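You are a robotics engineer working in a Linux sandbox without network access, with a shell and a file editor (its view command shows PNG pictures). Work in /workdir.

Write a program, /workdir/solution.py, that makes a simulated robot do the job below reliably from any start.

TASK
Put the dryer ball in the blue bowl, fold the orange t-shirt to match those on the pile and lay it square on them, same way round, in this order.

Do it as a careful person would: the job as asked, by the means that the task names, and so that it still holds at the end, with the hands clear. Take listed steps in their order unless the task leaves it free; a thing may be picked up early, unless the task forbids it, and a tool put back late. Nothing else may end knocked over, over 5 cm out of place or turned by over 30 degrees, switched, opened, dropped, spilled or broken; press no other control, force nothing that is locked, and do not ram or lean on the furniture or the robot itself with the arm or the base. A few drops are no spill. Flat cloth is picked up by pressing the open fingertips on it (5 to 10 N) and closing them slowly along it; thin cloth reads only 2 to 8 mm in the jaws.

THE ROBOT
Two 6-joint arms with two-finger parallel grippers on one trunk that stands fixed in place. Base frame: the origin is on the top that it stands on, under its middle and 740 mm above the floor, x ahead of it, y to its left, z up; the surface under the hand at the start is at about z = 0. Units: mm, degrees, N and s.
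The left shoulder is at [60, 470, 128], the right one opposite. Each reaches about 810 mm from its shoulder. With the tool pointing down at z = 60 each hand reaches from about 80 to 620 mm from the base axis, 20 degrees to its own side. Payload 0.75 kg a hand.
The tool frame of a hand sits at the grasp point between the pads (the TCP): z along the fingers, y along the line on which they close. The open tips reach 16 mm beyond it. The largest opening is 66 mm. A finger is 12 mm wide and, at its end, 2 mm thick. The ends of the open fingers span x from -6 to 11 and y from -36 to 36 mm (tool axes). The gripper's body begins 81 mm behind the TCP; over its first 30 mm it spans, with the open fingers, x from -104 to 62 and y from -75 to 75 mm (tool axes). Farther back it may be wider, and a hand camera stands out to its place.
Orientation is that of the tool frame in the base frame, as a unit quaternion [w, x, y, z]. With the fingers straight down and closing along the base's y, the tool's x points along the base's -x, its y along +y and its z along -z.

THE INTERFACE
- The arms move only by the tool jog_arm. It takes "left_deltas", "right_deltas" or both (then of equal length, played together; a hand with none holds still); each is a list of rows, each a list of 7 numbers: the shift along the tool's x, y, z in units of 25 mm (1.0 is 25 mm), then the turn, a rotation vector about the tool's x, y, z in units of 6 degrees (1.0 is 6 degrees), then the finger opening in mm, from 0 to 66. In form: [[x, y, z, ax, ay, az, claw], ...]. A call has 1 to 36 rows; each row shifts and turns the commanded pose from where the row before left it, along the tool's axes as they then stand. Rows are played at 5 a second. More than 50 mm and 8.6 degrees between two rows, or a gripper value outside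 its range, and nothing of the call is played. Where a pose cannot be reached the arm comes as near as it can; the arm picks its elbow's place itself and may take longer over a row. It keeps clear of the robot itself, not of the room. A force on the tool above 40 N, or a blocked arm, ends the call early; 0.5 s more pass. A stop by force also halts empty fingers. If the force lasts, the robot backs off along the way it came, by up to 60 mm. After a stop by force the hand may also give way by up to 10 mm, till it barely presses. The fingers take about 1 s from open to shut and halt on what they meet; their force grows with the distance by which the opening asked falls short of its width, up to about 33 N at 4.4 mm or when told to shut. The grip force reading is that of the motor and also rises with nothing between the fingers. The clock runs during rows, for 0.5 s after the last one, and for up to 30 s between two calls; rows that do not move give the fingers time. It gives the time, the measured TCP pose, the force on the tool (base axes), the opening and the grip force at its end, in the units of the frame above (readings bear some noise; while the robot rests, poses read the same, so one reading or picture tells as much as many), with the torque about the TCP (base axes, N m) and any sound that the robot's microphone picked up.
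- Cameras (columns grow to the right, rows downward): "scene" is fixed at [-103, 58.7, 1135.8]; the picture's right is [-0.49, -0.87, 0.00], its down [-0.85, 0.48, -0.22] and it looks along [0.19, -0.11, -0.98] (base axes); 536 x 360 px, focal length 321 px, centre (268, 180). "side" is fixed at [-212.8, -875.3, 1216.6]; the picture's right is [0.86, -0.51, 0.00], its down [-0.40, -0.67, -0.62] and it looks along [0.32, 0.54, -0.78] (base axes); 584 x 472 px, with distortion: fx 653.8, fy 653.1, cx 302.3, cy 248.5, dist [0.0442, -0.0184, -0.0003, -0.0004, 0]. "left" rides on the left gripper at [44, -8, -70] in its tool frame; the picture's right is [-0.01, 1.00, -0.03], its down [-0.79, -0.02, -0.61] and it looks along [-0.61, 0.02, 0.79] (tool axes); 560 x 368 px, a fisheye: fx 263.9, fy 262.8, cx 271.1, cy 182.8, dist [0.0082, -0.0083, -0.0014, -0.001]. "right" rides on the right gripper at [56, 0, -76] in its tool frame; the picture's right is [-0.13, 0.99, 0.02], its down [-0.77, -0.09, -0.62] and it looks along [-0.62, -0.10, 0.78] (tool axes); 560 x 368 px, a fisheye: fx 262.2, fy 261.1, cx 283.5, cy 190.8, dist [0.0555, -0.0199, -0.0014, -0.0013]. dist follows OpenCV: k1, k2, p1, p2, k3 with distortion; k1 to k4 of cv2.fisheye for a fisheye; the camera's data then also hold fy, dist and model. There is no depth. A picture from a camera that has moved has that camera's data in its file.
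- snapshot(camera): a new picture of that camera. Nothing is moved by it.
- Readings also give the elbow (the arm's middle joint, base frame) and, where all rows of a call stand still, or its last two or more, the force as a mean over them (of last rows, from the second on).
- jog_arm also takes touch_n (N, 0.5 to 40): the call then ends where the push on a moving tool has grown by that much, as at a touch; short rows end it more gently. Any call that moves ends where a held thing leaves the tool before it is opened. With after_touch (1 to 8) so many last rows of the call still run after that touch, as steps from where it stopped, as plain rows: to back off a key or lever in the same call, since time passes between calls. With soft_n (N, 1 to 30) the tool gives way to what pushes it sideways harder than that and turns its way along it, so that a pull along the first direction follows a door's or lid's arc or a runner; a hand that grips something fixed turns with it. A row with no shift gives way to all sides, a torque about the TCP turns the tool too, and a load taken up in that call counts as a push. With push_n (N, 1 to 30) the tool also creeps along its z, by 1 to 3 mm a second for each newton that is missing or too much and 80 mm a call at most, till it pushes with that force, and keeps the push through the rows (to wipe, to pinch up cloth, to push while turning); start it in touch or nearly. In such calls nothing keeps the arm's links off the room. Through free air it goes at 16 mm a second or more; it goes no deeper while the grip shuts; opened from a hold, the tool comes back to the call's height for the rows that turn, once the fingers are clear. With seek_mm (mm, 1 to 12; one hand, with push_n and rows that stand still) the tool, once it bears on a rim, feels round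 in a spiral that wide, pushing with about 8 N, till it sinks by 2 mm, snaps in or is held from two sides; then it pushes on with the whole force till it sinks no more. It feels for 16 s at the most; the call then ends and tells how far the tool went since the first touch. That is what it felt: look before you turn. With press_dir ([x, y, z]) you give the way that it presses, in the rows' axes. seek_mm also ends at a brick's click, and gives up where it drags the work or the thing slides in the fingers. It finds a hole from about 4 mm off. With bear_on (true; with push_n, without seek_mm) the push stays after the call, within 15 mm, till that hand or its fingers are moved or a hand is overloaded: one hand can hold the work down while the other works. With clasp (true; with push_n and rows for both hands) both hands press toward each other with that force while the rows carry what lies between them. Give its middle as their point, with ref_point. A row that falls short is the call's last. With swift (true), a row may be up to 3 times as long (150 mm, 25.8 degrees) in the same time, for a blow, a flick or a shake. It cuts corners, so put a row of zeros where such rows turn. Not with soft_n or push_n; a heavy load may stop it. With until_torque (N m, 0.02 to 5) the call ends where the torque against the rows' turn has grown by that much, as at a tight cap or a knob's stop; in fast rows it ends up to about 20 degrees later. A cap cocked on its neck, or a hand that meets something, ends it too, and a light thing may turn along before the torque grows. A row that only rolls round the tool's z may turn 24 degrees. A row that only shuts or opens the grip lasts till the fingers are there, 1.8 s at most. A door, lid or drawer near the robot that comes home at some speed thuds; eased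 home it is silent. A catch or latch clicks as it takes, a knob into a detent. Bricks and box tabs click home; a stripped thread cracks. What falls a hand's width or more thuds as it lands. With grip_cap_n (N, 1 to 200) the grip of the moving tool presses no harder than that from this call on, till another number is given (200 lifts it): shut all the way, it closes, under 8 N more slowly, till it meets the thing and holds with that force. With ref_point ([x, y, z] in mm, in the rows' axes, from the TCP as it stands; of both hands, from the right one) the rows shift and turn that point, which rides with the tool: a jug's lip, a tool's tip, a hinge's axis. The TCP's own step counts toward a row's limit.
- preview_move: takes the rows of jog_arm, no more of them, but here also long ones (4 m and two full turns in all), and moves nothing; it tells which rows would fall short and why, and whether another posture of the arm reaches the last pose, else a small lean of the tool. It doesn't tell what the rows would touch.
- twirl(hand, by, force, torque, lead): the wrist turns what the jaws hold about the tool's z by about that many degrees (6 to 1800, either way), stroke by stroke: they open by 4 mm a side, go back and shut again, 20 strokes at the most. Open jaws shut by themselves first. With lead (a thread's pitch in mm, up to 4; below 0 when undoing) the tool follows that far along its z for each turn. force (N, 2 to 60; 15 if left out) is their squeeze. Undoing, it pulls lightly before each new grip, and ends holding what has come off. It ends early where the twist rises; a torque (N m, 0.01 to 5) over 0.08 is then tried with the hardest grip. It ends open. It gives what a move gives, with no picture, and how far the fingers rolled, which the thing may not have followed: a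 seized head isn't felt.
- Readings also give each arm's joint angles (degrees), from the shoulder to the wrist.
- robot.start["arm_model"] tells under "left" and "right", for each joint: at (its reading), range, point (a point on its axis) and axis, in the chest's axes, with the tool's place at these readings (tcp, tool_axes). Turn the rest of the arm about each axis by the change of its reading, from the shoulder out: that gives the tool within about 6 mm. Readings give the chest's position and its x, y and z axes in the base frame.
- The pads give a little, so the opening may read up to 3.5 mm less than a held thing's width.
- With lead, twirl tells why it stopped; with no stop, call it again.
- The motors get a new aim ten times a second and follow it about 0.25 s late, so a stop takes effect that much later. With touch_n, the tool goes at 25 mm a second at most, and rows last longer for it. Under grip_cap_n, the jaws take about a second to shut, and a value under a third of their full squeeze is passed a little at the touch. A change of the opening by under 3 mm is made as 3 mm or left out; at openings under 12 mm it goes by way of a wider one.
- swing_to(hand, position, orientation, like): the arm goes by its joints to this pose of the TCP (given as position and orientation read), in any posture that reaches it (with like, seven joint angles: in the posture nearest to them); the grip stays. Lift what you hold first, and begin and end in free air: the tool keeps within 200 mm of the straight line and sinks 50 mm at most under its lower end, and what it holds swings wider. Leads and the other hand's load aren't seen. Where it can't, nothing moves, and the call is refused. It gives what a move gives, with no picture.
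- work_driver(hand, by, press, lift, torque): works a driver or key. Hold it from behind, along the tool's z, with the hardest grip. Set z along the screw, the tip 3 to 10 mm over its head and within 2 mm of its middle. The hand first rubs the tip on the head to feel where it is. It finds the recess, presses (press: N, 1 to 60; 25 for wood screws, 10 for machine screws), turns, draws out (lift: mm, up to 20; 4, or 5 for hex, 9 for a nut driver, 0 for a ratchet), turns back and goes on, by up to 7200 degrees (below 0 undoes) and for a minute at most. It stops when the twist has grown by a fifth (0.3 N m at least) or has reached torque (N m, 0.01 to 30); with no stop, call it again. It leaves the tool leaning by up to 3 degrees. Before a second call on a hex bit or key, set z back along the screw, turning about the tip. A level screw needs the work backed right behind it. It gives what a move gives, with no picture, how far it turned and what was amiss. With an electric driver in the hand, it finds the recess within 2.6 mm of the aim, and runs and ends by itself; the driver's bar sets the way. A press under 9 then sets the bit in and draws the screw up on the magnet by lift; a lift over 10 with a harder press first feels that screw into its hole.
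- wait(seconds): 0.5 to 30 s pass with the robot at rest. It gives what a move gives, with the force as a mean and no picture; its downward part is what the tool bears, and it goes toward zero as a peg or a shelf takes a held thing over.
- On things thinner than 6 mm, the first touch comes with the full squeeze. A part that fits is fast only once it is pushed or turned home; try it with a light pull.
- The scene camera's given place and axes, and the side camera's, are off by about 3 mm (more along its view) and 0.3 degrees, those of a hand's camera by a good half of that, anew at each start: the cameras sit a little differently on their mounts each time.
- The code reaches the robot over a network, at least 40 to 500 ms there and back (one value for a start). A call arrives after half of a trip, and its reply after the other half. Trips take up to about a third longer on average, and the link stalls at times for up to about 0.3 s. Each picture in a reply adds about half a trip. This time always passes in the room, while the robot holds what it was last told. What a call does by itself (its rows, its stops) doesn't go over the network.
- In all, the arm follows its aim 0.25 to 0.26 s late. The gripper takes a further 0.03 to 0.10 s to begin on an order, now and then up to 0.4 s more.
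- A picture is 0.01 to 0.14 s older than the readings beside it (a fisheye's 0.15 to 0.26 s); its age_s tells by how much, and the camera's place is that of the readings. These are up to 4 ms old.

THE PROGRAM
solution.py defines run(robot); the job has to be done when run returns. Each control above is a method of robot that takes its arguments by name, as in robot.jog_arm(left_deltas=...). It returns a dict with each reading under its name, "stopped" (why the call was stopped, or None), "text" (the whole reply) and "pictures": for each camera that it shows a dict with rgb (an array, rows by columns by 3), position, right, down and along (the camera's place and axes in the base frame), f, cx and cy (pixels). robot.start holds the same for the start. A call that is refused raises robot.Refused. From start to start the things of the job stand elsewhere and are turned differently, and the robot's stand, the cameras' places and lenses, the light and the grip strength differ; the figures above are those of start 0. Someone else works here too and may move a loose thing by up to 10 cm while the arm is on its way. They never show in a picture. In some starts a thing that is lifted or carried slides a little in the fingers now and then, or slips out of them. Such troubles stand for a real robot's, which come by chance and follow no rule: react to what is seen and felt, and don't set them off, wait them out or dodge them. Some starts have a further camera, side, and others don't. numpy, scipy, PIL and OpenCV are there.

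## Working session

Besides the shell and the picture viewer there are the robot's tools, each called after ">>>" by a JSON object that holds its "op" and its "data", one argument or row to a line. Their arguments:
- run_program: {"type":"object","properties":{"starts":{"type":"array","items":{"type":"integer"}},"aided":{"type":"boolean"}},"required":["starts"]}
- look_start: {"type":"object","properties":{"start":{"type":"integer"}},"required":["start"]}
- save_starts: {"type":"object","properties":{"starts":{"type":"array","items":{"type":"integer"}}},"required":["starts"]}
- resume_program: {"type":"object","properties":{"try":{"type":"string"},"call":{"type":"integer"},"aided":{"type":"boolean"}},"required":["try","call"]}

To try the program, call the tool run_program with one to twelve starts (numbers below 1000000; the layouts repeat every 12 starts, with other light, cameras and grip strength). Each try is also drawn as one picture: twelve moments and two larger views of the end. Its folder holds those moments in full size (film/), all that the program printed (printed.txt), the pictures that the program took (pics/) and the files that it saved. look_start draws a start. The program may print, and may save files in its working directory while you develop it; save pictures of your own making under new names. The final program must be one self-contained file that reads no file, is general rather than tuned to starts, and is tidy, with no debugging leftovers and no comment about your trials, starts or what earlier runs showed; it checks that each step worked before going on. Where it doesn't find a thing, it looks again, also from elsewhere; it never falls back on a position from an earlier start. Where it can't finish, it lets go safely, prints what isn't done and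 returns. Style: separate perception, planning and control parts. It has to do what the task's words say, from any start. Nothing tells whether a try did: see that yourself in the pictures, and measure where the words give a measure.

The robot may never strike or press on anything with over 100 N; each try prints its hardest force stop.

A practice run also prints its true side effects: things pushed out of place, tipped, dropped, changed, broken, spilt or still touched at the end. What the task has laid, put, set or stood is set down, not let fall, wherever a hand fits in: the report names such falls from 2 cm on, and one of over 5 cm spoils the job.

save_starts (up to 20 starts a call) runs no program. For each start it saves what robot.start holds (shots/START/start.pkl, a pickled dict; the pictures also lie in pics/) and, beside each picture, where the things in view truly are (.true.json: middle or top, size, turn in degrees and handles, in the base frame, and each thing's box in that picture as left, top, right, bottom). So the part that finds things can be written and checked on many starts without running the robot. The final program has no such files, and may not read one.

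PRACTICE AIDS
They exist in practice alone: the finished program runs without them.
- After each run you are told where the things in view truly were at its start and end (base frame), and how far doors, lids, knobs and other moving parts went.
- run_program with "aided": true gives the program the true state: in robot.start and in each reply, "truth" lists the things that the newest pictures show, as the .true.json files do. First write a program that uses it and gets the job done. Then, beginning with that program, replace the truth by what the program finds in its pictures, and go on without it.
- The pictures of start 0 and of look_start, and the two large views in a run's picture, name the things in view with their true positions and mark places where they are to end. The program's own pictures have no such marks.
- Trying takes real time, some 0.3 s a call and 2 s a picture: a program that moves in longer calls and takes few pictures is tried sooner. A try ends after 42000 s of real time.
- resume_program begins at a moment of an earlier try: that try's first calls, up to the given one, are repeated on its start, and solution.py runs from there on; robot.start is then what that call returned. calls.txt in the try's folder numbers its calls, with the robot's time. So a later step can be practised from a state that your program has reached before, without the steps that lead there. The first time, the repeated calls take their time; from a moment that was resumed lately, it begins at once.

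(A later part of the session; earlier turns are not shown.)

```bash
cd /workdir && cat src/3_planning.py
```

```text
# ======================================================================================
# Planning
# ======================================================================================

WIDE_OPEN = 66.0
TRAVEL_HEIGHT = 110.0
SLIDE_RADIUS = 300.0
HEM_LINE = TRUNK_RADIUS + 53
HEM_INSET = 20.0
V = dict(o1=28, t1=14, thick=4, t2=12, t3=20, inset=38)

Waypoint = namedtuple("Waypoint", "tip turn opening speed", defaults=(None, None, None, 220.0))
# For each hand, the waypoints on which its fingers close along a surface, and those that follow.
Handling = namedtuple("Handling", "grips paths")

# Half of a spread t-shirt's outline, from the middle of its hem to the middle of its neck.
SHIRT_SHAPE = np.array([(0, 0), (0, 168), (70, 168), (265, 160), (268, 195), (352, 225), (405, 140), (420, 60),
                        (408, 0)], float)
# Outer points of the gripper's body, in tool axes from the fingertips.
GRIPPER_BODY = np.array([(-104, 0, -97), (-50, 0, -97), (0, 75, -97), (0, -75, -97), (62, 0, -97)], float)


def nearest_hand(point):
    return min(HANDS, key=lambda hand: reach(hand, point))


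def yaw_closing_along(hand, point, direction, roll=0.0):
    """Of the two yaws that close the fingers along a bearing, the one nearer to a wrist roll."""
    wanted = reach_bearing(hand, point) + roll
    return wanted + wrapped(direction - 90 - wanted, 180)


def clears_trunk(hand, tip, turn, opening):
    """Whether fingertips, gripper and forearm keep clear of the trunk, which thins upward."""
    fingertips = tip + turn.apply([(0, side * opening / 2, 0) for side in (1, -1)])
    forearm = np.linspace(*Posture(hand, tip, turn).pivots[2:4], 12)
    return all(np.linalg.norm(points[:, :2], axis=1).min() > least for points, least in (
        (fingertips, TRUNK_RADIUS + 20), (tip + turn.apply(GRIPPER_BODY), TRUNK_RADIUS), (forearm, 40)))


def standing_turn(hand, spot, closing, least_lean=0, opening=36.0):
    """A turn with both fingertips on the table, closing as nearly along a bearing as reach allows."""
    def awkwardness(option):
        side, skew, lean = option
        return abs(skew) + 0.7 * lean + 0.03 * abs(wrapped(closing + side - reach_bearing(hand, spot)))

    sides = [side for side in (90, -90) if not least_lean or heading(closing + side)[1] * SIDE[hand] < 0]
    tip = at_height(spot, 0)
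    beyond = tip + at_height(12 * heading(reach_bearing(hand, spot)), 0)
    for side, skew, lean in sorted(product(sides, range(-60, 61, 5), range(least_lean, 43, 2)),
                                   key=awkwardness):
        turn = tool(closing + side + skew, lean, closing + side + skew)
        if Posture(hand, beyond, turn).feasible() and clears_trunk(hand, tip, turn, opening):
            return turn
    raise Setback(f"the {hand} hand cannot stand at {np.round(spot[:2])}")


def share_out(things, places):
    """Give one of two things to each hand, so that the arms do not cross."""
    def effort(hands):
        return sum(reach(hand, place) ** 2 for hand, place in zip(hands, places))
    return dict(zip(min((HANDS, HANDS[::-1]), key=effort), things))


def parked(hand):
    tip = SHOULDER[hand] + [280, 30 * SIDE[hand], 70]
    return Waypoint(tip, tool(reach_bearing(hand, tip)))


def viewpoint(hand, point):
    """A high pose from which the hand's camera looks down on a point, clear of the fingers."""
    yaw = 90 * round((reach_bearing(hand, point) + 120 * SIDE[hand]) / 90)
    turn = tool(yaw, 20, yaw + 180)
    for height in range(470, 290, -20):
        tip = at_height(point + 18 * heading(yaw), height) + turn.apply([-50.0, 0.0, 88.0])
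        if Posture(hand, tip, turn).stretch < 580:
            break
    return Waypoint(tip, turn, WIDE_OPEN)


def route(hand, start, goal, height=TRAVEL_HEIGHT):
    """Up, across and down again; in front of the trunk, and without winding the wrist up."""
    first, last = (at_height(end.tip, max(end.tip[2], height)) for end in (start, goal))
    middle = (first + last) / 2
    if first[1] * last[1] < 0:
        middle[0] = max(middle[0], 170)
    roll = np.mean([wrapped(yaw_of(end.turn) - reach_bearing(hand, end.tip)) for end in (start, goal)])
    return [Waypoint(first, speed=goal.speed),
            Waypoint(middle, tool(reach_bearing(hand, middle) + roll), goal.opening, goal.speed),
            goal._replace(tip=last), goal._replace(speed=min(goal.speed, 170))]


class Room:
    """The free room on the table."""

    def __init__(self, edge, bowl, pile):
        self.edge = edge
        rounds = [bowl, Round(np.zeros(2), TRUNK_RADIUS),
                  *(Round(SHOULDER[hand][:2], ARM_FOOT_RADIUS) for hand in HANDS)]
        self.centres, self.radii = (np.array(part) for part in zip(*rounds))
        self.pile = pile

    def clearance(self, points):
        """The distance to the nearest thing that stands on the table; negative inside it."""
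        rounds = np.linalg.norm(points[..., None, :] - self.centres, axis=-1) - self.radii
        beyond = np.abs(self.pile.frame.to_local(points)) - np.array(self.pile[1:]) / 2 - 8
        pile = np.linalg.norm(np.maximum(beyond, 0), axis=-1) + np.minimum(beyond.max(axis=-1), 0)
        return np.minimum(rounds.min(axis=-1), pile)

    def overhang(self, points):
        return self.edge.to_local(points)[..., 0]

    def handover_spot(self, shirt):
        """A free spot that both hands reach."""
        free = np.minimum.reduce([self.clearance(GRID), -self.overhang(GRID) - 20, GRID[..., 0] - 60,
                                  CELL * ndimage.distance_transform_edt(~shirt.mask)])
        stretch = np.maximum(*(reach(hand, GRID) for hand in HANDS))
        merit = np.minimum(free, 65) - 0.02 * stretch - 0.4 * np.maximum(stretch - 570, 0)
        return GRID[np.unravel_index(np.argmax(merit), merit.shape)]

    def lane(self, x):
        """The free stretch across the table, as its lowest and highest y, at a distance ahead."""
        ys = np.arange(-300.0, 301.0, 4.0)
        points = level_points(x + np.arange(-50, 51, 25), ys, 0)[..., :2]
        free = ys[largest(self.clearance(points).min(axis=0) > 10)]
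        return free[0], free[-1]

    def folding_place(self):
        """Where the spread shirt fits best: a frame from its hem, by the trunk, to its neck."""
        half = np.concatenate([np.linspace(a, b, 5) for a, b in zip(SHIRT_SHAPE[1:], SHIRT_SHAPE[2:])])
        shape = np.concatenate([half, half * [1, -1]])

        def cost(frame):
            crowding = np.sum(np.maximum(24 - self.clearance(frame.to_world(shape)), 0) ** 2)
            return crowding + 1.5 * frame.angle**2 + 0.15 * frame.origin[1] ** 2 + max(frame.point(290, 0)[1], 0) ** 2

        return min((Frame((HEM_LINE, y), angle) for y in range(-80, 81, 4)
                    for angle in range(-10, 11)), key=cost)


def face_grip(spot, turn, opening):
    """Both fingers gather the cloth toward a spot."""
    return [Waypoint(at_height(spot, 0), turn, width) for width in np.linspace(opening, 0, 5)]


def edge_grip(hand, edge, outward, depth, beyond):
    """One finger stays on the cloth, depth inside an edge; the other sweeps the edge up to it."""
    held = edge[:2] - depth * outward
    turn = standing_turn(hand, held + outward * (depth + beyond) / 2, bearing(outward))
    closing = turn.apply([0.0, 1.0, 0.0])[:2]
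    span = closing * (depth + beyond) / (closing @ outward)
    return [Waypoint(at_height(held + width / 2 * unit(span), 0), turn, width)
            for width in np.linspace(min(np.linalg.norm(span), WIDE_OPEN), 0, 5)]


def plough_grip(edge, inward, yaw, opening, thickness):
    """One finger pins several layers down; the other, kept lower, ploughs their edge up to it."""
    least_tilt = np.degrees(np.arcsin(thickness / opening))
    held = edge + (np.sqrt(opening**2 - thickness**2) - 4) * heading(inward)
    grip = []
    for share in np.linspace(0, 1, 9):
        width, tilt = opening * (1 - share), least_tilt + 8 * share**2
        back, up = heading(tilt) * width / 2
        tip = at_height(held + (min(24 * share, 6) - back) * heading(inward), up)
        grip.append(Waypoint(tip, tool(yaw, tilt, inward), width))
    return grip


def side_grips(shirt, frame, opening, thickness):
    """Grips on both sides of the cloth, abreast of a frame that points away from its nearer end."""
    along, across = frame.to_local(shirt.outline.points).T
    grips = {}
    for hand in HANDS:
        side = SIDE[hand] * np.sign(frame.across[1])
        edge = frame.to_world((0, side * (side * across[np.abs(along) < 8]).max()))
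        grips[hand] = plough_grip(edge, frame.angle - 90 * side, frame.angle + 180, opening, thickness)
    return grips


def taut(grips, frame, pull):
    """How far to the left of a frame each hand must be to pull the cloth between the grips taut."""
    return {hand: frame.to_local(grip[-1].tip)[1] + pull * SIDE[hand] for hand, grip in grips.items()}


def rolled(hand, ahead, roll, lean):
    """A hand that points inward from its side of a bearing, rolled over about its fingers."""
    return tool(ahead - roll * SIDE[hand], lean, ahead - 90 * SIDE[hand])


def fullest_roll(hand, tip, ahead, lean):
    """How far the wrist lets such a hand roll over."""
    return max((roll for roll in range(90, 161, 5)
                if 0 < SIDE[hand] * Posture(hand, tip, rolled(hand, ahead, roll, lean)).roll < 164), default=90)


def stretching(shirt, room):
    """Hold a heap up by its sleeves, then draw it on to the table toward the robot."""
    cuffs = find_sleeves(shirt.outline)
    centre = np.mean([cuff.origin for cuff in cuffs], axis=0)
    low, high = room.lane(150)
    middle = np.clip((max(low, room.lane(340)[0]) + min(high, room.lane(340)[1])) / 2, -60, 60)
    grips, paths = {}, {}
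    for hand, cuff in share_out(cuffs, [cuff.origin for cuff in cuffs]).items():
        spot = cuff.to_world((-28, 0))
        yaw = yaw_closing_along(hand, spot, cuff.angle + 90, -50)
        grips[hand] = face_grip(spot, tool(yaw), 50.0)
        wide = middle + 215 * SIDE[hand]
        end = np.clip(wide, low + 25, high - 25)
        turn = tool(yaw + np.clip(wrapped(-90 - yaw), -35, 35), 20, -70 * SIDE[hand])
        paths[hand] = [Waypoint(at_height(centre + 1.2 * (spot - centre), 150))]
        paths[hand] += [Waypoint(np.array(tip, float), turn) for tip in (
            (330, wide, 340), (440, wide, 320), (380, wide, 180), (230, (wide + end) / 2, 105),
            (160, end, 65), (150, end, 15))]
    return Handling(grips, paths)


def spreading(shirt, body, room):
    """Lift the shirt by its hem, let it down beyond the table's edge and draw it in over that."""
    hem, place = Frame(body.frame.point(HEM_INSET - 4, 0), body.frame.angle), room.folding_place()
    grips, paths = side_grips(shirt, hem, V['o1'], 1), {}
    half = np.linalg.norm(grips["left"][-1].tip - grips["right"][-1].tip) / 2 + V['t1']
    brink = -room.overhang(place.origin)
    for hand, grip in grips.items():
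        paths[hand] = [Waypoint(grip[-1].tip + at_height(60 * hem.along, 200), rolled(hand, hem.angle + 180, 55, 45))]
        paths[hand] += [Waypoint(place.point(along, half * SIDE[hand], z), rolled(hand, place.angle, roll, lean))
                        for along, z, roll, lean in (
                            (brink - 90, 465, 90, 65), (brink + 30, 450, 90, 70), (brink + 30, 250, 95, 55),
                            (brink - 40, 95, 120, 45), (90, 55, 155, 28), (24, 30, 165, 22), (16, 11, 165, 22))]
    return Handling(grips, paths)


def arch(start, end, rise, first_turn, last_turn):
    """The path on which an edge of cloth is turned over."""
    spin = (last_turn * first_turn.inv()).as_rotvec()
    path = []
    for angle in range(30, 181, 30):
        cos, sin = heading(angle)
        tip = start + (end - start) * (1 - cos) / 2 + rise * np.linalg.norm(end - start) / 2 * sin * UP
        turn = Rotation.from_rotvec(np.clip((angle - 30) / 130, 0, 1) * spin) * first_turn
        path.append(Waypoint(tip, turn, speed=130))
    return path


def side_fold(shirt, frame, hand, width, room):
    """Fold a hand's side in: that hand takes the sleeve, the other one the corner of the hem."""
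    side, other = SIDE[hand], HANDS[1 - HANDS.index(hand)]
    along, out = (frame.to_local(shirt.outline.points) * [1, side]).T

    def edge_at(level):
        """How far out the cloth goes there, or else as far as there is room for a finger."""
        outs = np.arange(out[np.abs(along - level) < 8].max(initial=0), -1, -2)
        finger = frame.to_world([(level, side * (value + 8)) for value in outs])
        return outs[(room.clearance(finger) > 16) & (room.overhang(finger) < -16)].max(initial=0)

    cuff = max(range(240, 360, 5), key=lambda level: edge_at(level) - 0.1 * abs(level - 330))
    grips, paths = {}, {}
    for holder, level, depth, beyond, ease, z, tilt in ((other, 28, 20, 10, 4, 18, 45), (hand, cuff, 28, 6, 6, 22, 25)):
        edge = edge_at(level)
        grip = grips[holder] = edge_grip(holder, frame.point(level, side * edge), side * frame.across,
                                         depth, beyond)
        turn = grip[-1].turn
        yaw = yaw_of(turn) + wrapped(frame.angle - yaw_of(turn), 180)
        paths[holder] = arch(frame.point(level, side * (edge - depth), 4),
                             frame.point(level, side * (width + ease + depth - edge), z),
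                             0.85, turn, tool(yaw, tilt, frame.angle + 90 * side))
    return Handling(grips, paths)


def drawing_in(shirt, strip):
    """Lift the strip's hem so high that its collar comes in from beyond the table's edge."""
    hem = Frame(strip.frame.point(HEM_INSET - strip.length / 2, 0), strip.frame.angle)
    grips = side_grips(shirt, hem, 32, V['thick'])
    return Handling(grips, {
        hand: [Waypoint(hem.point(0, across, z), rolled(hand, hem.angle, roll, lean), speed=130)
               for z, roll, lean in ((70, 150, 28), (205, 110, 45))]
        for hand, across in taut(grips, hem, V['t2']).items()})


def half_fold(grips, collar):
    """Lay the lifted hem over to just short of a frame at the collar's end."""
    return {hand: [Waypoint(collar.point(-V['inset'] - back, across, z), rolled(hand, collar.angle, roll, lean),
                            speed=120)
                   for back, z, roll, lean in ((185, 172, 90, 50), (92, 155, 60, 50), (25, 104, 35, 45),
                                               (0, 30, 15, 40))]
            for hand, across in taut(grips, collar, V['t2']).items()}


def laying_on(pile, hand, across, length, beyond):
    """The path on which a hanging parcel touches down beyond the pile's fold and is drawn on to it."""
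    fold, hang = Frame(pile.frame.point(length / 2, across), pile.frame.angle), length - V['inset']
    end = fold.point(-hang, 0, PILE_TOP + 18)
    lean = np.interp(reach(hand, end), (100, 250), (0, 38))
    roll = fullest_roll(hand, end, fold.angle, lean) - 90
    path = [Waypoint(fold.point(beyond - 90, 0, PILE_TOP + hang + 30),
                     rolled(hand, fold.angle, 90 + 0.8 * roll, 55), speed=100)]
    for back, up in ((0, 1.06), (0.3, 0.76), (0.66, 0.44), (0.88, 0.2), (1, 0.1)):
        turn = rolled(hand, fold.angle, 90 + max(back, 0.8) * roll, 55 + back * (lean - 55))
        path.append(Waypoint(fold.point(beyond - back * hang, 0, PILE_TOP + 4 + up * hang), turn, speed=110))
    return path + [Waypoint(end, turn, speed=50)]


def stacking(shirt, parcel, pile, beyond):
    """Lift the parcel, which lies face down, by its collar end and lay it face up on the pile."""
    held = Frame(parcel.frame.point(parcel.length / 2 - V['inset'], 0), parcel.frame.angle)
    grips, paths = side_grips(shirt, Frame(held.origin, held.angle + 180), 38, 9), {}
    hang = parcel.length - V['inset']
    for hand, across in taut(grips, held, V['t3']).items():
        paths[hand] = [Waypoint(held.point(-back * hang, across, z), rolled(hand, held.angle, roll, lean), speed=140)
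                       for back, z, roll, lean in ((0.2, 0.55 * hang, 45, 45), (0.7, hang, 85, 55),
                                                   (0.7, PILE_TOP + hang + 30, 90, 55))]
        paths[hand] += laying_on(pile, hand, across, parcel.length, beyond)
    return Handling(grips, paths)


def slid(pile, angle):
    """The pile after it has gone sideways, by an angle, round a point behind its collar."""
    arm = Frame(pile.frame.point(-SLIDE_RADIUS, 0), pile.frame.angle + angle)
    return pile._replace(frame=Frame(arm.point(SLIDE_RADIUS, 0), arm.angle))


def reach_beyond(pile, length, reaches):
    """How far beyond the pile's fold the right hand can take a parcel; None if not even near it."""
    return next((beyond for beyond in range(34, -21, -2)
                 if all(reaches(step.tip + [4, 4, 0], step.turn) for step in laying_on(pile, "right", -60, length, beyond)[:3])),
                None)


def slide_needed(pile, parcel, reaches):
    """The angle by which the pile must slide toward the right hand, leaving room beside the parcel."""
    corner = parcel.frame.point(parcel.length / 2 - V['inset'], parcel.width / 2)
    for angle in range(0, -29, -1):
        beyond = reach_beyond(slid(pile, angle), parcel.length, reaches)
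        gap = -slid(pile, angle).frame.to_local(corner)[1] - pile.width / 2
        if beyond is not None and (beyond >= 30 or gap < 55):
            log('slide', angle, beyond, gap)
            return angle
    raise Setback("the pile is too far from the right hand")


def sliding(pile, angle):
    """The path on which two open fingertips slide the pile by its lowest shirt."""
    side = np.sign(angle)

    def behind(share, gap, z, speed):
        frame = slid(pile, share * angle).frame
        ahead = frame.angle + 90 * side
        return Waypoint(frame.point(22, -side * (pile.width / 2 + 9 + gap), z), tool(ahead, 28, ahead),
                        WIDE_OPEN, speed)

    return [behind(0, 42, 45, 220), behind(0, 24, 9, 70),
            *(behind(share, 0, 9, 50) for share in (0, 1 / 3, 2 / 3, 1)), behind(1, 35, 20, 90)]
```

```bash
cd /workdir && cat src/4_control.py
```

```text
# ======================================================================================
# Control
# ======================================================================================

ROWS_PER_SECOND, ROWS_PER_CALL = 5, 36
SHIFT_UNIT, TURN_UNIT = 25.0, 6.0
LONGEST_SHIFT, LONGEST_TURN = 46.0, 8.3


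class Slip(Setback):
    """What the fingers held has left them."""


class Arm:
    """What is known of one arm: its last command, its readings and its calibration."""

    def __init__(self, hand, reply):
        self.hand = hand
        self.calibration = Calibration(hand)
        self.read(reply)
        self.adopt_reading()
        self.opening = min(self.width, WIDE_OPEN)

    def read(self, reply):
        w, x, y, z = reply[self.hand + "_orientation"]
        turn = Rotation.from_quat([x, y, z, w])
        self.reading = np.array(reply[self.hand + "_position"]) + turn.apply(TCP_TO_TIP), turn
        self.force = np.array(reply[self.hand + "_ft_force"], float)
        self.width = float(reply[self.hand + "_grip_width"])

    def adopt_reading(self):
        self.command = self.reading

    @property
    def tip(self):
        return self.calibration.corrected(*self.reading)[0]

    @property
    def goal(self):
        return Waypoint(*self.calibration.corrected(*self.command), self.opening)

    @property
    def lag(self):
        """How far sideways the fingertips have come to rest from their command."""
        return np.clip((self.reading[0] - self.command[0])[:2], -6, 6)

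    @property
    def stiffness(self):
        """Newtons for each mm by which the fingertips are commanded into the table."""
        return float(np.clip(1.2 * (510 / reach(self.hand, self.tip)) ** 2.5, 0.5, 4.0))

    def command_for(self, tip, turn):
        """The pose to command for a true one, leaned as the reach demands; None if out of reach."""
        outward = reach_bearing(self.hand, tip)
        for lean in sorted(range(-40, 100, 2), key=abs):
            command = self.calibration.corrected(tip, swung(lean, outward) * turn, -1)
            if Posture(self.hand, *command).feasible():
                return command
        return None

    def rows_needed(self, command, speed, swift):
        shift = np.linalg.norm(command[0] - self.command[0])
        turn = np.degrees((self.command[1].inv() * command[1]).magnitude())
        fewest = max(shift / LONGEST_SHIFT, turn / LONGEST_TURN) / (2 if swift else 1)
        return int(np.ceil(max(shift * ROWS_PER_SECOND / speed, fewest, 1)))

    def rows_to(self, command, opening, count):
        """Rows that lead evenly to a new command, which then counts as given."""
        (tip, turn), first_opening = self.command, self.opening
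        stride = (command[0] - tip) / count
        spin = (turn.inv() * command[1]).as_rotvec(degrees=True) / count
        step = Rotation.from_rotvec(spin, degrees=True)
        rows = []
        for width in np.linspace(first_opening, opening, count + 1)[1:]:
            shift = turn.inv().apply(stride) + TCP_TO_TIP - step.apply(TCP_TO_TIP)
            rows.append(np.r_[shift / SHIFT_UNIT, spin / TURN_UNIT, width].tolist())
            turn = turn * step
        self.command, self.opening = command, opening
        return rows


class Rig:
    """The robot's two arms and its cameras."""

    def __init__(self, robot):
        self.robot = robot
        self.arms = {hand: Arm(hand, robot.start) for hand in HANDS}

    def picture(self, camera, outline=None, z=CLOTH_LEVEL, spread=2.5):
        """A new picture. A hand camera first calibrates its arm on the shirt's outline, if given."""
        picture = Picture(self.robot.snapshot(camera=camera)["pictures"][camera])
        arm = self.arms.get(camera)
        if arm and outline:
            arm.calibration.observe_outline(*arm.reading, picture.position, shirt_edge_rays(picture),
                                            outline, z, spread)
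        if arm:
            picture.displace(*arm.calibration.error(*arm.reading))
        return picture

    def travel(self, goals, height=TRAVEL_HEIGHT):
        self.move({hand: route(hand, self.arms[hand].goal, goal, height)
                   for hand, goal in goals.items()})

    def park(self):
        goals = {hand: parked(hand) for hand, arm in self.arms.items()
                 if np.linalg.norm(arm.tip - parked(hand).tip) > 30}
        if goals:
            self.travel(goals)

    def move(self, paths, **options):
        """Lead the hands through their waypoints, in step with each other."""
        rows = {hand: [] for hand in paths}
        legs = {hand: self._legs(hand, path) for hand, path in paths.items()}
        for index in range(max(map(len, legs.values()))):
            leg = {hand: own[min(index, len(own) - 1)] for hand, own in legs.items()}
            count = max(self.arms[hand].rows_needed(command, speed, options.get("swift"))
                        for hand, (command, _, speed) in leg.items())
            for hand, (command, opening, _) in leg.items():
                rows[hand] += self.arms[hand].rows_to(command, opening, count)
        self._play(rows, options)

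    def _legs(self, hand, path):
        arm = self.arms[hand]
        last, legs = arm.goal, []
        for waypoint in path:
            last = Waypoint(*(old if new is None else new for old, new in zip(last, waypoint)))
            command = arm.command_for(last.tip, last.turn)
            if command is None:
                raise Setback(f"the {hand} hand cannot reach {np.round(last.tip)}")
            legs.append((command, last.opening, last.speed))
        return legs

    def _play(self, rows, options):
        for first in range(0, max(map(len, rows.values())), ROWS_PER_CALL):
            part = {hand + "_deltas": own[first:first + ROWS_PER_CALL] for hand, own in rows.items()}
            reply = self.robot.jog_arm(**part, **options)
            for arm in self.arms.values():
                arm.read(reply)
            if reply["stopped"] or "out of reach" in reply["text"]:
                for hand in rows:
                    self.arms[hand].adopt_reading()
                reason = reply["stopped"] or "out of reach"
                raise (Slip if "left the tool" in reason else Setback)(f"a move was cut short ({reason})")

    def press(self, spots, force=9.0):
        """Lower the fingertips to spots on a surface, whose height is roughly known, till they bear."""
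        paths = {}
        for hand, spot in spots.items():
            arm = self.arms[hand]
            aim = spot[:2] - arm.lag
            paths[hand] = [Waypoint(at_height(aim, arm.goal.tip[2] - 4), speed=60),
                           Waypoint(at_height(aim, spot[2] + 12), speed=120),
                           Waypoint(at_height(aim, spot[2] - force / arm.stiffness), speed=50)]
        for _ in range(12):
            self.move(paths)
            paths = {}
            for hand in spots:
                arm = self.arms[hand]
                lack = force - arm.force[2]
                if not -7 < lack < 2.5:
                    deeper = lack / arm.stiffness + 1.5 * (lack > 0)
                    paths[hand] = [Waypoint(arm.goal.tip - deeper * UP)]
            if not paths:
                return
        raise Setback("the fingertips did not come to rest on the surface")

    def feel_table(self, hand, spot):
        """Touch the bare table gently, to learn its height for this arm."""
        arm = self.arms[hand]
        self.travel({hand: Waypoint(at_height(spot, 24), tool(reach_bearing(hand, spot)), 20.0)})
        idle = arm.force[2]
        for z in np.arange(14.0, -40.0, -min(4.0, 8 / arm.stiffness)):
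            self.move({hand: [Waypoint(at_height(spot, z), speed=50)]})
            if arm.force[2] > idle + 6:
                arm.calibration.observe_height(*arm.reading, 0.0)
                return
        raise Setback("the table was not felt")

    def pinch(self, grips, level=1.0):
        """Press the open fingertips on the cloth and close them slowly along it."""
        self.press({hand: grip[0].tip + level * UP for hand, grip in grips.items()})
        pressed = {hand: self.arms[hand].goal.tip - grip[0].tip for hand, grip in grips.items()}
        for _ in range(5):
            try:
                return self.move({hand: [step._replace(tip=step.tip + pressed[hand])
                                         for step in grip[1:] + 2 * grip[-1:]
                                         if step.opening <= self.arms[hand].width]
                                  for hand, grip in grips.items()})
            except Slip:
                continue  # A ridge of cloth may pop out while the rest is being gathered.
        raise Setback("the fingers could not be shut on the cloth")

    def let_go(self, hands, opening=24.0):
        """Open the fingers just enough, so that they do not plough the cloth, and draw them off."""
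        goals = {hand: self.arms[hand].goal for hand in hands}
        self.move({hand: [Waypoint(opening=opening)] for hand in hands})
        self.move({hand: [Waypoint(goal.tip + 18 * UP - 25 * goal.turn.apply(UP), speed=90)]
                   for hand, goal in goals.items()})
```

```bash
cd /workdir && cat src/5_task.py src/x_debug.py exp.py
```

```text
# ======================================================================================
# The job
# ======================================================================================

LOOKOUTS = [(290, 330), (120, 200), (300, 60), (300, -360), (120, -200), (300, -60)]
BALL_GRIP, FULL_GRIP = 14, 200


class Job:
    """The steps of the job; each one looks first and checks its result."""

    def __init__(self, robot):
        self.rig = Rig(robot)
        self.arms = self.rig.arms
        self.room = None

    # ---- looking ---------------------------------------------------------------------

    def search(self, finder, name, side, colour=None):
        """Find a thing in the scene picture, else from above with the hands.

        They look where its colour was glimpsed, or else all over the table, one side first.
        """
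        self.rig.park()
        picture = self.rig.picture("scene")
        found = finder(picture)
        for lookout in sorted(LOOKOUTS, key=lambda spot: -side * spot[1]):
            if found is not None:
                break
            spot = colour and glimpse(picture, colour, PILE_TOP)
            spot = lookout if spot is None else spot
            hand = nearest_hand(spot)
            self.rig.travel({other: viewpoint(hand, spot) if other == hand else parked(other)
                             for other in HANDS})
            picture = self.rig.picture(hand)
            found = finder(picture)
        self.rig.park()
        if found is None:
            raise Setback(f"{name} was not found")
        log("found", name, found)
        return found

    def locate_pile(self):
        return self.search(find_pile, "the pile", 1, teal)

    def locate_bowl(self):
        return self.search(find_bowl, "the blue bowl", -1, deep_blue)

    def look_at_shirt(self, z=CLOTH_LEVEL):
        """The shirt in the scene picture, filled in by the hand cameras where it is hidden."""
        self.rig.park()
        pictures = [self.rig.picture("scene")]
        shirt = Shirt(pictures, z)
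        for lookout in LOOKOUTS:
            if shirt.area > 8000 and (len(shirt.cut_off) < 40 or len(pictures) > 2):
                return shirt
            spot = np.median(shirt.cut_off, axis=0) if len(shirt.cut_off) >= 40 else lookout
            hand = nearest_hand(spot)
            self.rig.travel({hand: viewpoint(hand, np.clip(spot, (170, -400), (330, 400)))})
            pictures.append(self.rig.picture(hand, shirt.outline, z, spread=5.0))
            self.rig.park()
            shirt = Shirt(pictures, z)
        raise Setback("the orange t-shirt was not found")

    def survey(self):
        pile = self.locate_pile()
        bowl = self.locate_bowl()
        self.room = Room(self.search(find_front_edge, "the table's edge", -1), bowl, pile)

    # ---- the ball --------------------------------------------------------------------

    def put_ball_in_bowl(self):
        bowl = self.locate_bowl()
        ball = self.search(find_ball, "the dryer ball", 1)
        hand = nearest_hand(bowl.centre)
        if reach(hand, ball.centre) > 540 and nearest_hand(ball.centre) != hand:
            other = nearest_hand(ball.centre)
            spot = self.room.handover_spot(self.look_at_shirt())
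            self.pick_ball(other, ball)
            self.carry_ball(other, spot)
            self.set_ball_down(other, spot, 0.0)
            ball = self.search(lambda picture: find_ball(picture, spot), "the dryer ball", 1)
        self.pick_ball(hand, ball)
        self.carry_ball(hand, bowl.centre)
        self.set_ball_down(hand, bowl.centre, 3.0)

    def pick_ball(self, hand, ball):
        arm = self.arms[hand]
        for _ in range(4):
            yaw = reach_bearing(hand, ball.centre)
            turn = tool(yaw, -np.clip((200 - reach(hand, ball.centre)) / 4, 0, 20), yaw)
            if not clears_trunk(hand, at_height(ball.centre, 0), turn, WIDE_OPEN):
                turn = standing_turn(hand, ball.centre, yaw + 90, opening=WIDE_OPEN)
            self.rig.travel({hand: Waypoint(at_height(ball.centre, 72), turn, WIDE_OPEN)}, 95)
            ball = find_ball(self.rig.picture(hand), ball.centre)
            if ball is None:
                raise Setback("the dryer ball is no longer where it was")
            if np.linalg.norm(ball.centre - arm.tip[:2]) < 20:
                break
        spot = ball.centre - arm.lag
        self.rig.move({hand: [Waypoint(at_height(spot, 62), speed=50),
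                              Waypoint(at_height(spot, ball.radius - 16), speed=70)]})
        self.rig.move({hand: [Waypoint(opening=0.0)] * 2}, grip_cap_n=BALL_GRIP)
        if arm.width < 40:
            raise Setback("the fingers missed the dryer ball")

    def carry_ball(self, hand, spot):
        goal = Waypoint(at_height(spot, 70), tool(reach_bearing(hand, spot)), speed=130)
        self.rig.travel({hand: goal}, 100)
        if self.arms[hand].width < 35:
            raise Setback("the dryer ball slipped out")

    def set_ball_down(self, hand, spot, level):
        self.rig.press({hand: at_height(spot, level + 12)}, force=8.0)
        self.rig.move({hand: [Waypoint(opening=WIDE_OPEN)] * 2}, grip_cap_n=FULL_GRIP)
        self.rig.move({hand: [Waypoint(self.arms[hand].goal.tip + 60 * UP, speed=80)]})

    # ---- the shirt -------------------------------------------------------------------

    def take(self, shirt, grips, z=CLOTH_LEVEL, spread=2.5, level=1.0):
        self.rig.travel({hand: grip[0]._replace(tip=grip[0].tip + (z + 36) * UP)
                         for hand, grip in grips.items()})
        for hand in grips:
            self.rig.picture(hand, shirt.outline, z, spread)
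        self.rig.pinch(grips, level)

    def lay(self, paths):
        self.rig.move(paths)
        self.rig.picture("side")
        self.rig.let_go(paths)

    def handle(self, shirt, handling, *sight):
        self.take(shirt, handling.grips, *sight)
        self.lay(handling.paths)

    def slide_pile(self, pile, angle):
        first, *rest = sliding(pile, angle)
        self.rig.travel({"left": first}, 130)
        self.rig.move({"left": rest})
        self.rig.travel({"left": parked("left")}, 140)
# ---------------- development only
import os,time,pickle,builtins,traceback
np.set_printoptions(suppress=True,precision=1,linewidth=200)
def log(*a):
    with open('log.txt','a') as f: builtins.print(*a,file=f)
START=int(os.getcwd().split('start')[-1].split('_')[0]) if 'start' in os.getcwd() else 0
class Spy:
    def __init__(s,robot):
        s.r=robot; s.start=robot.start; s.Refused=robot.Refused; s.n=0; s.t0=time.time(); s.rig=None; s.truth=[]; s.ball=(0,0,0)
    def __getattr__(s,name):
        def call(**k):
            r=getattr(s.r,name)(**k); s.n+=1
            if name=='snapshot':
                s.truth=r.get('truth',[])
                for t in s.truth:
                    if t['name'].startswith('orange') and k['camera']=='scene': log('   truth',s.n,np.int_(t['own_corners']).tolist(),'neck',t['neck'],'open',t['lies_open'],'top',t['top_z'],'box',np.int_(t['corners'])[:,:2].tolist())
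                    if t['name']=='dryer ball' and np.linalg.norm(np.subtract(t['centre'],s.ball))>1: s.ball=t['centre']; log('   true ball',t['centre'])
            elif 'time_s' in r and s.rig:
                who='/'.join([f.name for f in traceback.extract_stack()[:-1] if f.name not in('move','_play','travel')][-2:])
                out=[]
                for h,a in s.rig.arms.items():
                    if h+'_deltas' in k or name!='jog_arm':
                        a.read(r); lean=np.degrees(np.arccos(-a.reading[1].as_matrix()[2,2]))
                        out.append(f"{h[0]}{np.int_(a.tip.round())} e{np.int_((a.reading[0]-a.command[0]).round())} F{np.int_(a.force.round())} w{a.width} L{lean:.0f}")
                log(' '.join(f"[{s.n} {r['time_s']:.0f}s/{time.time()-s.t0:.0f}] {who} {' | '.join(out)}".split()))
                extra=[l for l in r['text'].split('\n') if l and not l.startswith(('time_s','left_','right_','chest','left joints','right joints','stops so'))]
                if extra: log('   !!',extra)
            if s.rig:
                os.makedirs('st',exist_ok=True)
                pickle.dump({h:(a.command,a.opening,a.calibration.offsets,a.calibration.information,a.reading) for h,a in s.rig.arms.items()},open(f'st/{s.n}.pkl','wb'))
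            return r
        return call
def resume(robot,tr,n):
    spy=Spy(robot); spy.n=n
    if 'left_position' not in spy.start: spy.start=spy.wait(seconds=0.5)
    rig=Rig(spy); spy.rig=rig
    for h,v in pickle.load(open(f'/workdir/runs/{tr}/st/{n}.pkl','rb')).items():
        a=rig.arms[h]; a.command,a.opening,a.calibration.offsets,a.calibration.information=v[:4]
    job=Job(spy); job.rig=rig; job.arms=rig.arms; return job
RUN=int(os.path.basename(os.getcwd())[:3]) if os.path.basename(os.getcwd())[:3].isdigit() else 0

Frame.__repr__=lambda f:f'F({f.origin},{f.angle:.1f})'
def spied(robot):
    spy=Spy(robot); job=Job(spy); spy.rig=job.rig; return job

def run(robot):
    try: go(robot)
    except Exception as e: log('FAIL',traceback.format_exc()); print('FAIL',repr(e)[:90])
def go(robot):
    j=spied(robot); rig=j.rig; k=START%12
    V.update(inset=[38,52][k%2],t1=[12,20][k//2%2],t3=[20,20,27][k%3]); log(V)
    j.survey(); spot=j.room.handover_spot(j.look_at_shirt())
    for h in HANDS:
        rig.feel_table(h,spot); rig.park()
    try: j.put_ball_in_bowl()
    except Setback: j.put_ball_in_bowl()
    room=j.room
    def do(sh,H,*a,z=4):
        j.handle(sh,H,*a); return j.look_at_shirt(z)
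    sh=j.look_at_shirt(); sh=do(sh,stretching(sh,room),20,8)
    sh=do(sh,spreading(sh,fit_body(sh.outline),room))
    b=fit_body(sh.outline); log(b,b.frame.to_local(sh.outline.points).max(0),b.frame.to_local(sh.outline.points).min(0))
    for h in HANDS: sh=do(sh,side_fold(sh,b.frame,h,182,room))
    strip=box_around(sh.mask,b.frame.angle); log('strip',strip); F=strip.frame
    H=drawing_in(sh,strip); j.take(sh,H.grips,8,4)
    rig.move(H.paths); loc=F.to_local(Shirt([rig.picture('scene')]).outline.points); log('collar',F.point(loc[:,0].max(),0))
    j.lay(half_fold(H.grips,Frame(F.point(loc[:,0].max(),0),F.angle))); sh=j.look_at_shirt(12)
    parcel=box_around(sh.mask,0); log('parcel',parcel)
    pile=home=j.locate_pile(); R=rig.arms['right'].command_for; a=slide_needed(pile,parcel,R)
    if a: j.slide_pile(pile,a); pile=j.locate_pile()
    by=reach_beyond(pile,parcel.length,R); log('beyond',by)
    sh=do(sh,stacking(sh,parcel,pile,by),12,4,z=80); log('final',box_around(sh.mask,pile.frame.angle)); rig.picture('side')
    rig.travel({'left':viewpoint('left',pile.frame.origin)}); rig.picture('left'); rig.park()
    if a<-3: j.slide_pile(pile,-a)
    rig.picture('scene')
```

```bash
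cd /workdir && cat src/2_perception.py
```

```text
# ======================================================================================
# Perception
# ======================================================================================

CELL = 2.0
GRID_ORIGIN = np.array([-240.0, -620.0])
GRID = GRID_ORIGIN + CELL * np.moveaxis(np.indices((430, 620)), 0, -1)
CLOTH_LEVEL, BOWL_RIM, PILE_TOP = 4.0, 40.0, 60.0

Outline = namedtuple("Outline", "points normals")
Round = namedtuple("Round", "centre radius")
Box = namedtuple("Box", "frame length width")
Body = namedtuple("Body", "frame width match")


def sampled(image, pixels):
    pixels = pixels.astype(np.float32)
    return cv2.remap(image, pixels[..., 0], pixels[..., 1], cv2.INTER_LINEAR)


def level_points(xs, ys, z):
    x, y = np.meshgrid(xs, ys, indexing="ij")
    return np.dstack([x, y, np.full(x.shape, z)]).astype(float)


def balanced(picture):
    """The image relative to the table's colour: that of the pale, grey spots between the arms."""
    pixels = picture.project(level_points(range(-150, 440, 10), range(-520, 520, 10), 0))
    colours = sampled(picture.rgb, pixels)[picture.shows(pixels)]
    colours = colours[np.ptp(colours, axis=1) < 0.3 * colours.max(axis=1)]
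    if len(colours) < 10:
        return picture.rgb / 190
    light = colours.sum(axis=1)
    return picture.rgb / np.median(colours[light > 0.7 * np.percentile(light, 97)], axis=0)


def from_above(picture, z):
    """The picture redrawn on the grid for things at height z, and the cells that it shows."""
    pixels = picture.project(np.dstack([GRID, np.full(GRID.shape[:2], z)]))
    return sampled(balanced(picture), pixels), picture.shows(pixels)


def pale(colours, least):
    return (colours.min(axis=-1) > least) & (np.ptp(colours, axis=-1) < 0.22 * colours.max(axis=-1))


def deep_blue(colours):
    red, green, blue = np.moveaxis(colours, -1, 0)
    return (blue > 1.35 * red + 0.05) & (blue > 1.2 * green) & (blue > 0.35)


def teal(colours):
    red, green, blue = np.moveaxis(colours, -1, 0)
    return (green > 1.3 * red + 0.05) & (blue > 1.2 * red) & (blue < 1.3 * green)


def orange(colours):
    """Where the colours are at least half way from the table's to the shirt's."""
    red, green, blue = np.moveaxis(colours, -1, 0)
    warmth = (red - blue) / (red + 0.05)
    core = (warmth > 0.33) & (red > 1.1 * green) & (red > 0.6)
    level = np.median(warmth[core]) if core.sum() > 50 else 0.6
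    return (warmth > 0.5 * level) & (red > green) & (red > 0.25)


def largest(mask):
    labels, count = ndimage.label(mask)
    return labels == 1 + np.argmax(np.bincount(labels.ravel())[1:]) if count else mask


def border(mask, smoothing=1.5):
    """The outer border of a mask's largest part as (row, column), with its outward normals."""
    contours, _ = cv2.findContours(mask.astype(np.uint8), cv2.RETR_EXTERNAL, cv2.CHAIN_APPROX_NONE)
    cells = max(contours, key=cv2.contourArea)[:, 0, ::-1].astype(float)
    tangents = ndimage.gaussian_filter1d(cells, 2.5 * smoothing, axis=0, order=1, mode="wrap")
    normals = tangents[:, ::-1] * [1, -1]
    normals /= np.maximum(np.linalg.norm(normals, axis=1, keepdims=True), 1e-9)
    cells = ndimage.gaussian_filter1d(cells, smoothing, axis=0, mode="wrap")
    return Outline(cells + 0.5 * normals, normals)


def outline_of(mask):
    cells, normals = border(mask)
    return Outline(GRID_ORIGIN + CELL * cells, normals)


def area(mask):
    return mask.sum() * CELL**2


def whole_patch(mask, seen, least_area):
    """The largest patch of a mask with its holes filled, unless it is small or partly unseen."""
    patch = ndimage.binary_fill_holes(largest(ndimage.binary_opening(mask & seen, iterations=2)))
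    cut_off = (ndimage.binary_dilation(patch, iterations=2) & ~seen).any()
    return None if cut_off or area(patch) < least_area else patch


def box_around(mask, toward):
    """The rectangle that a mask's straight edges follow, its length roughly toward a bearing."""
    points, normals = outline_of(mask)
    facing = np.degrees(np.arctan2(normals[:, 1], normals[:, 0]))
    angle = cv2.minAreaRect(points.astype(np.float32))[2]
    for _ in range(3):
        misses = wrapped(facing - angle, 90)
        angle += np.average(misses, weights=np.exp(-(misses / 14) ** 2))
    frame = Frame((0, 0), toward + wrapped(angle - toward, 90))
    low, high = np.percentile(frame.to_local(points), [2, 98], axis=0)
    return Box(Frame(frame.to_world((low + high) / 2), frame.angle), *(high - low))


def ball_rims(picture, image, centres, radius, step):
    """The image's values, every step degrees, round the outlines of balls at these centres."""
    sight = centres - picture.position
    first = np.cross(sight, [0.0, 1.0, 0.0])
    first, second = (v / np.linalg.norm(v, axis=1, keepdims=True)
                     for v in (first, np.cross(sight, first)))
    cos, sin = heading(np.arange(0, 360, step))[..., None]
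    spokes = cos * first[:, None] + sin * second[:, None]
    return sampled(image, picture.project(centres[:, None] + radius * spokes))


def roundness(picture, colours, centres, radius, band, step):
    """The share of each ball's outline that shows as an edge between pale colours."""
    inner, rim, outer, beyond = (ball_rims(picture, colours, centres, radius + offset, step)
                                 for offset in (-band, 0, band, 13))
    across = np.sum((inner - outer) ** 2, axis=2)
    along = np.sum((np.roll(rim, 1, axis=1) - np.roll(rim, -1, axis=1)) ** 2, axis=2)
    along *= (2.5 * band / (radius * np.radians(step))) ** 2
    edges = (across - along) / (across + along + 0.025**2)
    return np.mean(edges * (pale(inner, 0.45) & pale(outer, 0.35) & pale(beyond, 0.4)), axis=1)


def fit_ball(picture, colours, rough):
    band = max(2.0, 1.3 * np.linalg.norm(rough - picture.position) / picture.focal[0])
    near, fits = np.arange(-8, 8.1, 1.0), []
    for radius in np.arange(23.0, 31.0):
        centres = level_points(rough[0] + near, rough[1] + near, radius).reshape(-1, 3)
        scores = roundness(picture, colours, centres, radius, band, 7.5)
        fits.append((scores.max(), Round(centres[np.argmax(scores), :2], radius)))
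    return max(fits, key=lambda fit: fit[0])


def find_ball(picture, expected=None):
    """The ball on the open table. Where it is expected, a fainter outline will do."""
    colours = cv2.GaussianBlur(balanced(picture), (0, 0), 1.0)
    centres = level_points(range(-160, 480, 5), range(-560, 560, 5), 26).reshape(-1, 3)
    centres = centres[(np.abs(centres[:, 1]) < 380) | (centres[:, 0] > 160)]
    centres = centres[np.linalg.norm(centres[:, :2], axis=1) > TRUNK_RADIUS + 20]
    plain = pale(colours, 0.7).astype(np.float32)
    centres = centres[ball_rims(picture, plain, centres, 10, 45).mean(axis=1) > 0.8]
    if not len(centres):
        return None
    centres, fits = centres[np.argsort(-roundness(picture, colours, centres, 26, 3.5, 15))], []
    while len(centres) and len(fits) < 7:
        fits.append(fit_ball(picture, colours, centres[0]))
        centres = centres[np.linalg.norm(centres - centres[0], axis=1) > 11]
    score, ball = max(fits, key=lambda fit: fit[0])
    log("   ball", round(float(score), 2), ball.centre); find_ball.fits = fits
    likely = expected is not None and np.linalg.norm(ball.centre - expected) < 35
    return ball if score > (0.22 if likely else 0.42) else None


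def glimpse(picture, colour, z):
    """The middle of the largest patch of a colour, even if the picture shows only part of it."""
    colours, seen = from_above(picture, z)
    patch = largest(ndimage.binary_opening(colour(colours) & seen, iterations=2))
    return GRID[patch].mean(axis=0) if area(patch) > 1500 else None


def find_bowl(picture):
    colours, seen = from_above(picture, BOWL_RIM)
    patch = whole_patch(deep_blue(colours), seen, 4000)
    if patch is None:
        return None
    centre, radius = cv2.minEnclosingCircle(outline_of(patch).points.astype(np.float32))
    hull = cv2.contourArea(cv2.convexHull(GRID[patch].astype(np.float32)))
    return Round(np.array(centre), radius) if hull > 0.75 * np.pi * radius**2 else None


def holds_ball(picture, bowl):
    colours, _ = from_above(picture, BOWL_RIM)
    inside = np.linalg.norm(GRID - bowl.centre, axis=-1) < bowl.radius - 6
    return area(ndimage.binary_opening(pale(colours, 0.7) & inside, iterations=3)) > 800


def find_pile(picture):
    """The pile's top shirt, with its frame pointing from the collar to the fold."""
    colours, seen = from_above(picture, PILE_TOP)
    stack = whole_patch(teal(colours), seen, 30000)
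    if stack is None:
        return None
    light = colours[..., 1]
    top = whole_patch(stack & (light > 0.75 * np.median(light[stack])), seen, 28000)
    if top is None or area(top & pale(colours, 0.7)) < 500:
        return None
    toward_print = GRID[top & pale(colours, 0.7)].mean(axis=0) - GRID[top].mean(axis=0)
    pile = box_around(top, bearing(toward_print))
    return pile if area(top) > 0.87 * pile.length * pile.width else None


def find_front_edge(picture):
    """A frame on the table's front edge, pointing outward."""
    colours = balanced(picture)
    distances, angles = np.arange(380, 600, 2), np.arange(-10, 10.1, 0.5)
    votes = np.zeros((len(angles), len(distances)))
    for row, angle in zip(votes, angles):
        points = level_points(distances, range(-500, 500, 8), 0)
        points[..., :2] = Frame((0, 0), angle).to_world(points[..., :2])
        pixels = picture.project(points)
        strip, seen = sampled(colours, pixels), picture.shows(pixels)
        step = np.abs(strip[6:] - strip[:-6]).max(axis=2)
        valid = seen[6:] & seen[:-6] & pale(strip[:-6], 0.7)
        row[3:-3] = (np.tanh(step / 0.1) * valid).sum(axis=1) / (valid.sum(axis=1) + 30)
    votes = ndimage.gaussian_filter(votes, 1.0)
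    angle, distance = np.unravel_index(np.argmax(votes), votes.shape)
    edge = Frame(distances[distance] * heading(angles[angle]), angles[angle])
    log("   edge", round(votes.max(), 2))
    return edge if votes.max() > 0.35 else None


class Shirt:
    """The orange shirt from above. Later pictures fill in what the earlier ones do not show."""

    def __init__(self, pictures, z=CLOTH_LEVEL):
        cloth, white, known = np.zeros((3, *GRID.shape[:2]), bool)
        near = (np.abs(GRID[..., 1]) < 590) & (GRID[..., 0] > -150)
        for picture in pictures:
            colours, seen = from_above(picture, z)
            fresh = seen & (colours.max(axis=2) > 0.45) & ~ndimage.binary_erosion(known, iterations=2)
            cloth |= fresh & orange(colours * near[..., None])
            white |= fresh & pale(colours, 0.85)
            known |= fresh
        cloth = largest(ndimage.binary_opening(cloth))
        self.mask = ndimage.binary_fill_holes(cloth)
        self.area = area(self.mask)
        self.printed = self.mask & white
        self.outline = outline_of(self.mask) if self.mask.any() else None
        unknown = ndimage.binary_opening(~known & ~self.mask, iterations=8)
        self.cut_off = GRID[self.mask & ndimage.binary_dilation(unknown, iterations=3)]


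def shirt_edge_rays(picture):
    """Rays of a hand camera to where the shirt borders on the bare table."""
    colours = cv2.GaussianBlur(balanced(picture), (0, 0), 1.0)
    cloth = ndimage.binary_opening(orange(colours), iterations=2)
    table = pale(colours, 0.55) & ~cloth
    edge = cloth & ~ndimage.binary_erosion(cloth, border_value=1)
    edge &= ndimage.binary_dilation(ndimage.binary_erosion(table, iterations=2), iterations=5)
    pixels = np.argwhere(edge)[::3, ::-1]
    return picture.rays(pixels) if len(pixels) else np.zeros((0, 3))


def fit_body(outline, widths=(265, 345), length=200):
    """The hem and the two sides next to it: a frame at the hem's middle, toward the neck."""
    steps = np.linalg.norm(outline.points - np.roll(outline.points, 1, axis=0), axis=1)
    best = None
    for angle in np.arange(0.0, 360.0, 1.0):
        frame = Frame((0, 0), angle)
        along, across = frame.to_local(outline.points).T
        facing = frame.turned_in(outline.normals)
        hem = (facing[:, 0] < -0.85) & (along < along.min() + 40)
        if hem.sum() < 20:
            continue
        start = np.median(along[hem])
        beside = along < start + length
        sides = [beside & (sign * facing[:, 1] > 0.85) for sign in (1, -1)]
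        if min(side.sum() for side in sides) < 15:
            continue
        left, right = (np.median(across[side]) for side in sides)
        if not widths[0] < left - right < widths[1]:
            continue
        stray = beside & ((across > left + 20) | (across < right - 20))
        misses = np.select([hem, *sides], [along - start, across - left, across - right], 1e3)
        matched = steps @ np.where(stray, -1.0, 1 / (1 + (misses / 10) ** 2))
        match = matched / (left - right + 2 * length)
        if best is None or match > best.match:
            best = Body(Frame(frame.point(start, (left + right) / 2), angle), left - right, match)
    return best


def find_sleeves(outline):
    """Frames at the two cuffs of a heap, pointing out of the sleeves.

    A dropped shirt fans out between two straight flanks, and each of them ends in a sleeve.
    """
    def flank_length(angle):
        out = outline.points @ heading(angle)
        return np.sum((out > out.max() - 12) & (outline.normals @ heading(angle) > 0.9))

    lengths = {angle: flank_length(angle) for angle in range(0, 360, 4)}
    flanks = max(((angle, (angle + spread) % 360) for angle in lengths for spread in range(96, 144, 4)),
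                 key=lambda pair: lengths[pair[0]] * lengths[pair[1]])
    cuffs = []
    for angle, sign in zip(flanks, (1, -1)):
        frame = Frame((0, 0), angle - 90 * sign)
        along, out = (frame.to_local(outline.points) * [1, sign]).T
        end = along[out > out.max() - 32].max()
        cuffs.append(Frame(frame.point(end, sign * (out.max() - 23)), frame.angle))
    return cuffs


def farthest(outline, direction, among=None):
    """The outline's farthest point in a direction."""
    points = outline.points if among is None else outline.points[among]
    return points[np.argmax(points @ direction)]


class Calibration:
    """Running estimate of how an arm's true place differs from its readings."""

    def __init__(self, hand):
        self.hand = hand
        self.offsets = np.zeros(9)
        spread = np.r_[np.radians([0.6, 0.5, 0.7, 2.0, 2.0, 2.0]), 7.0, 7.0, 7.0]
        self.information = np.diag(spread**-2.0)

    def error(self, tip, turn):
        """The turn about the origin and the shift that lead from a reading to the true pose."""
        return (Posture(self.hand, tip, turn).twists() @ self.offsets).reshape(2, 3)

    def corrected(self, tip, turn, sign=1):
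        """The true pose for a pose as read; with sign -1, the reading for a true pose."""
        spin, shift = sign * self.error(tip, turn)
        return tip + shift + np.cross(spin, tip), Rotation.from_rotvec(spin) * turn

    def observe_height(self, tip, turn, z, spread=1.5):
        """Take in that the fingertips, read at this pose, are truly at height z."""
        slope = np.r_[np.cross(tip, UP), UP] @ Posture(self.hand, tip, turn).twists()
        self.information += np.outer(slope, slope) / spread**2
        miss = z - tip[2] - slope @ self.offsets
        self.offsets += np.linalg.solve(self.information, slope * miss / spread**2)

    def observe_outline(self, tip, turn, eye, rays, outline, z=CLOTH_LEVEL, spread=2.5):
        """Take in that rays of the hand camera, as read, truly end on a known outline."""
        twists = Posture(self.hand, tip, turn).twists()
        tree = cKDTree(outline.points)
        rays = rays[rays[:, 2] < -0.45]
        if len(rays) < 20:
            return
        offsets = self.offsets
        for tolerance in (25, 18, 12, 8, 6, 5, 5):
            spin, shift = np.split(twists @ offsets, 2)
            origin, turned = eye + shift + np.cross(spin, eye), Rotation.from_rotvec(spin).apply(rays)
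            ranges = (z - origin[2]) / turned[:, 2]
            points = origin + turned * ranges[:, None]
            gaps, nearest = tree.query(points[:, :2])
            normals = outline.normals[nearest]
            misses = np.sum((points[:, :2] - outline.points[nearest]) * normals, axis=1)
            slant = -np.sum(normals * turned[:, :2], axis=1) / turned[:, 2]
            pull = np.column_stack([normals, slant])
            slopes = np.hstack([np.cross(points, pull), pull]) @ twists
            # Points within a few cm of each other share their error, so they count as one.
            crowd = cKDTree(points).query_ball_point(points, 25.0, return_length=True)
            weights = 1 / (crowd * spread**2 * (1 + 4 * slant**2) * (1 + (gaps / tolerance) ** 2) ** 2)
            gained = slopes.T @ (weights[:, None] * slopes)
            offsets = offsets - np.linalg.solve(
                self.information + gained,
                slopes.T @ (weights * misses) + self.information @ (offsets - self.offsets))
        log("   cal", self.hand, round(np.median(gaps), 1), np.degrees(offsets[:6]), offsets[6:])
        if np.median(gaps) < 5:
            self.offsets, self.information = offsets, self.information + gained
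```

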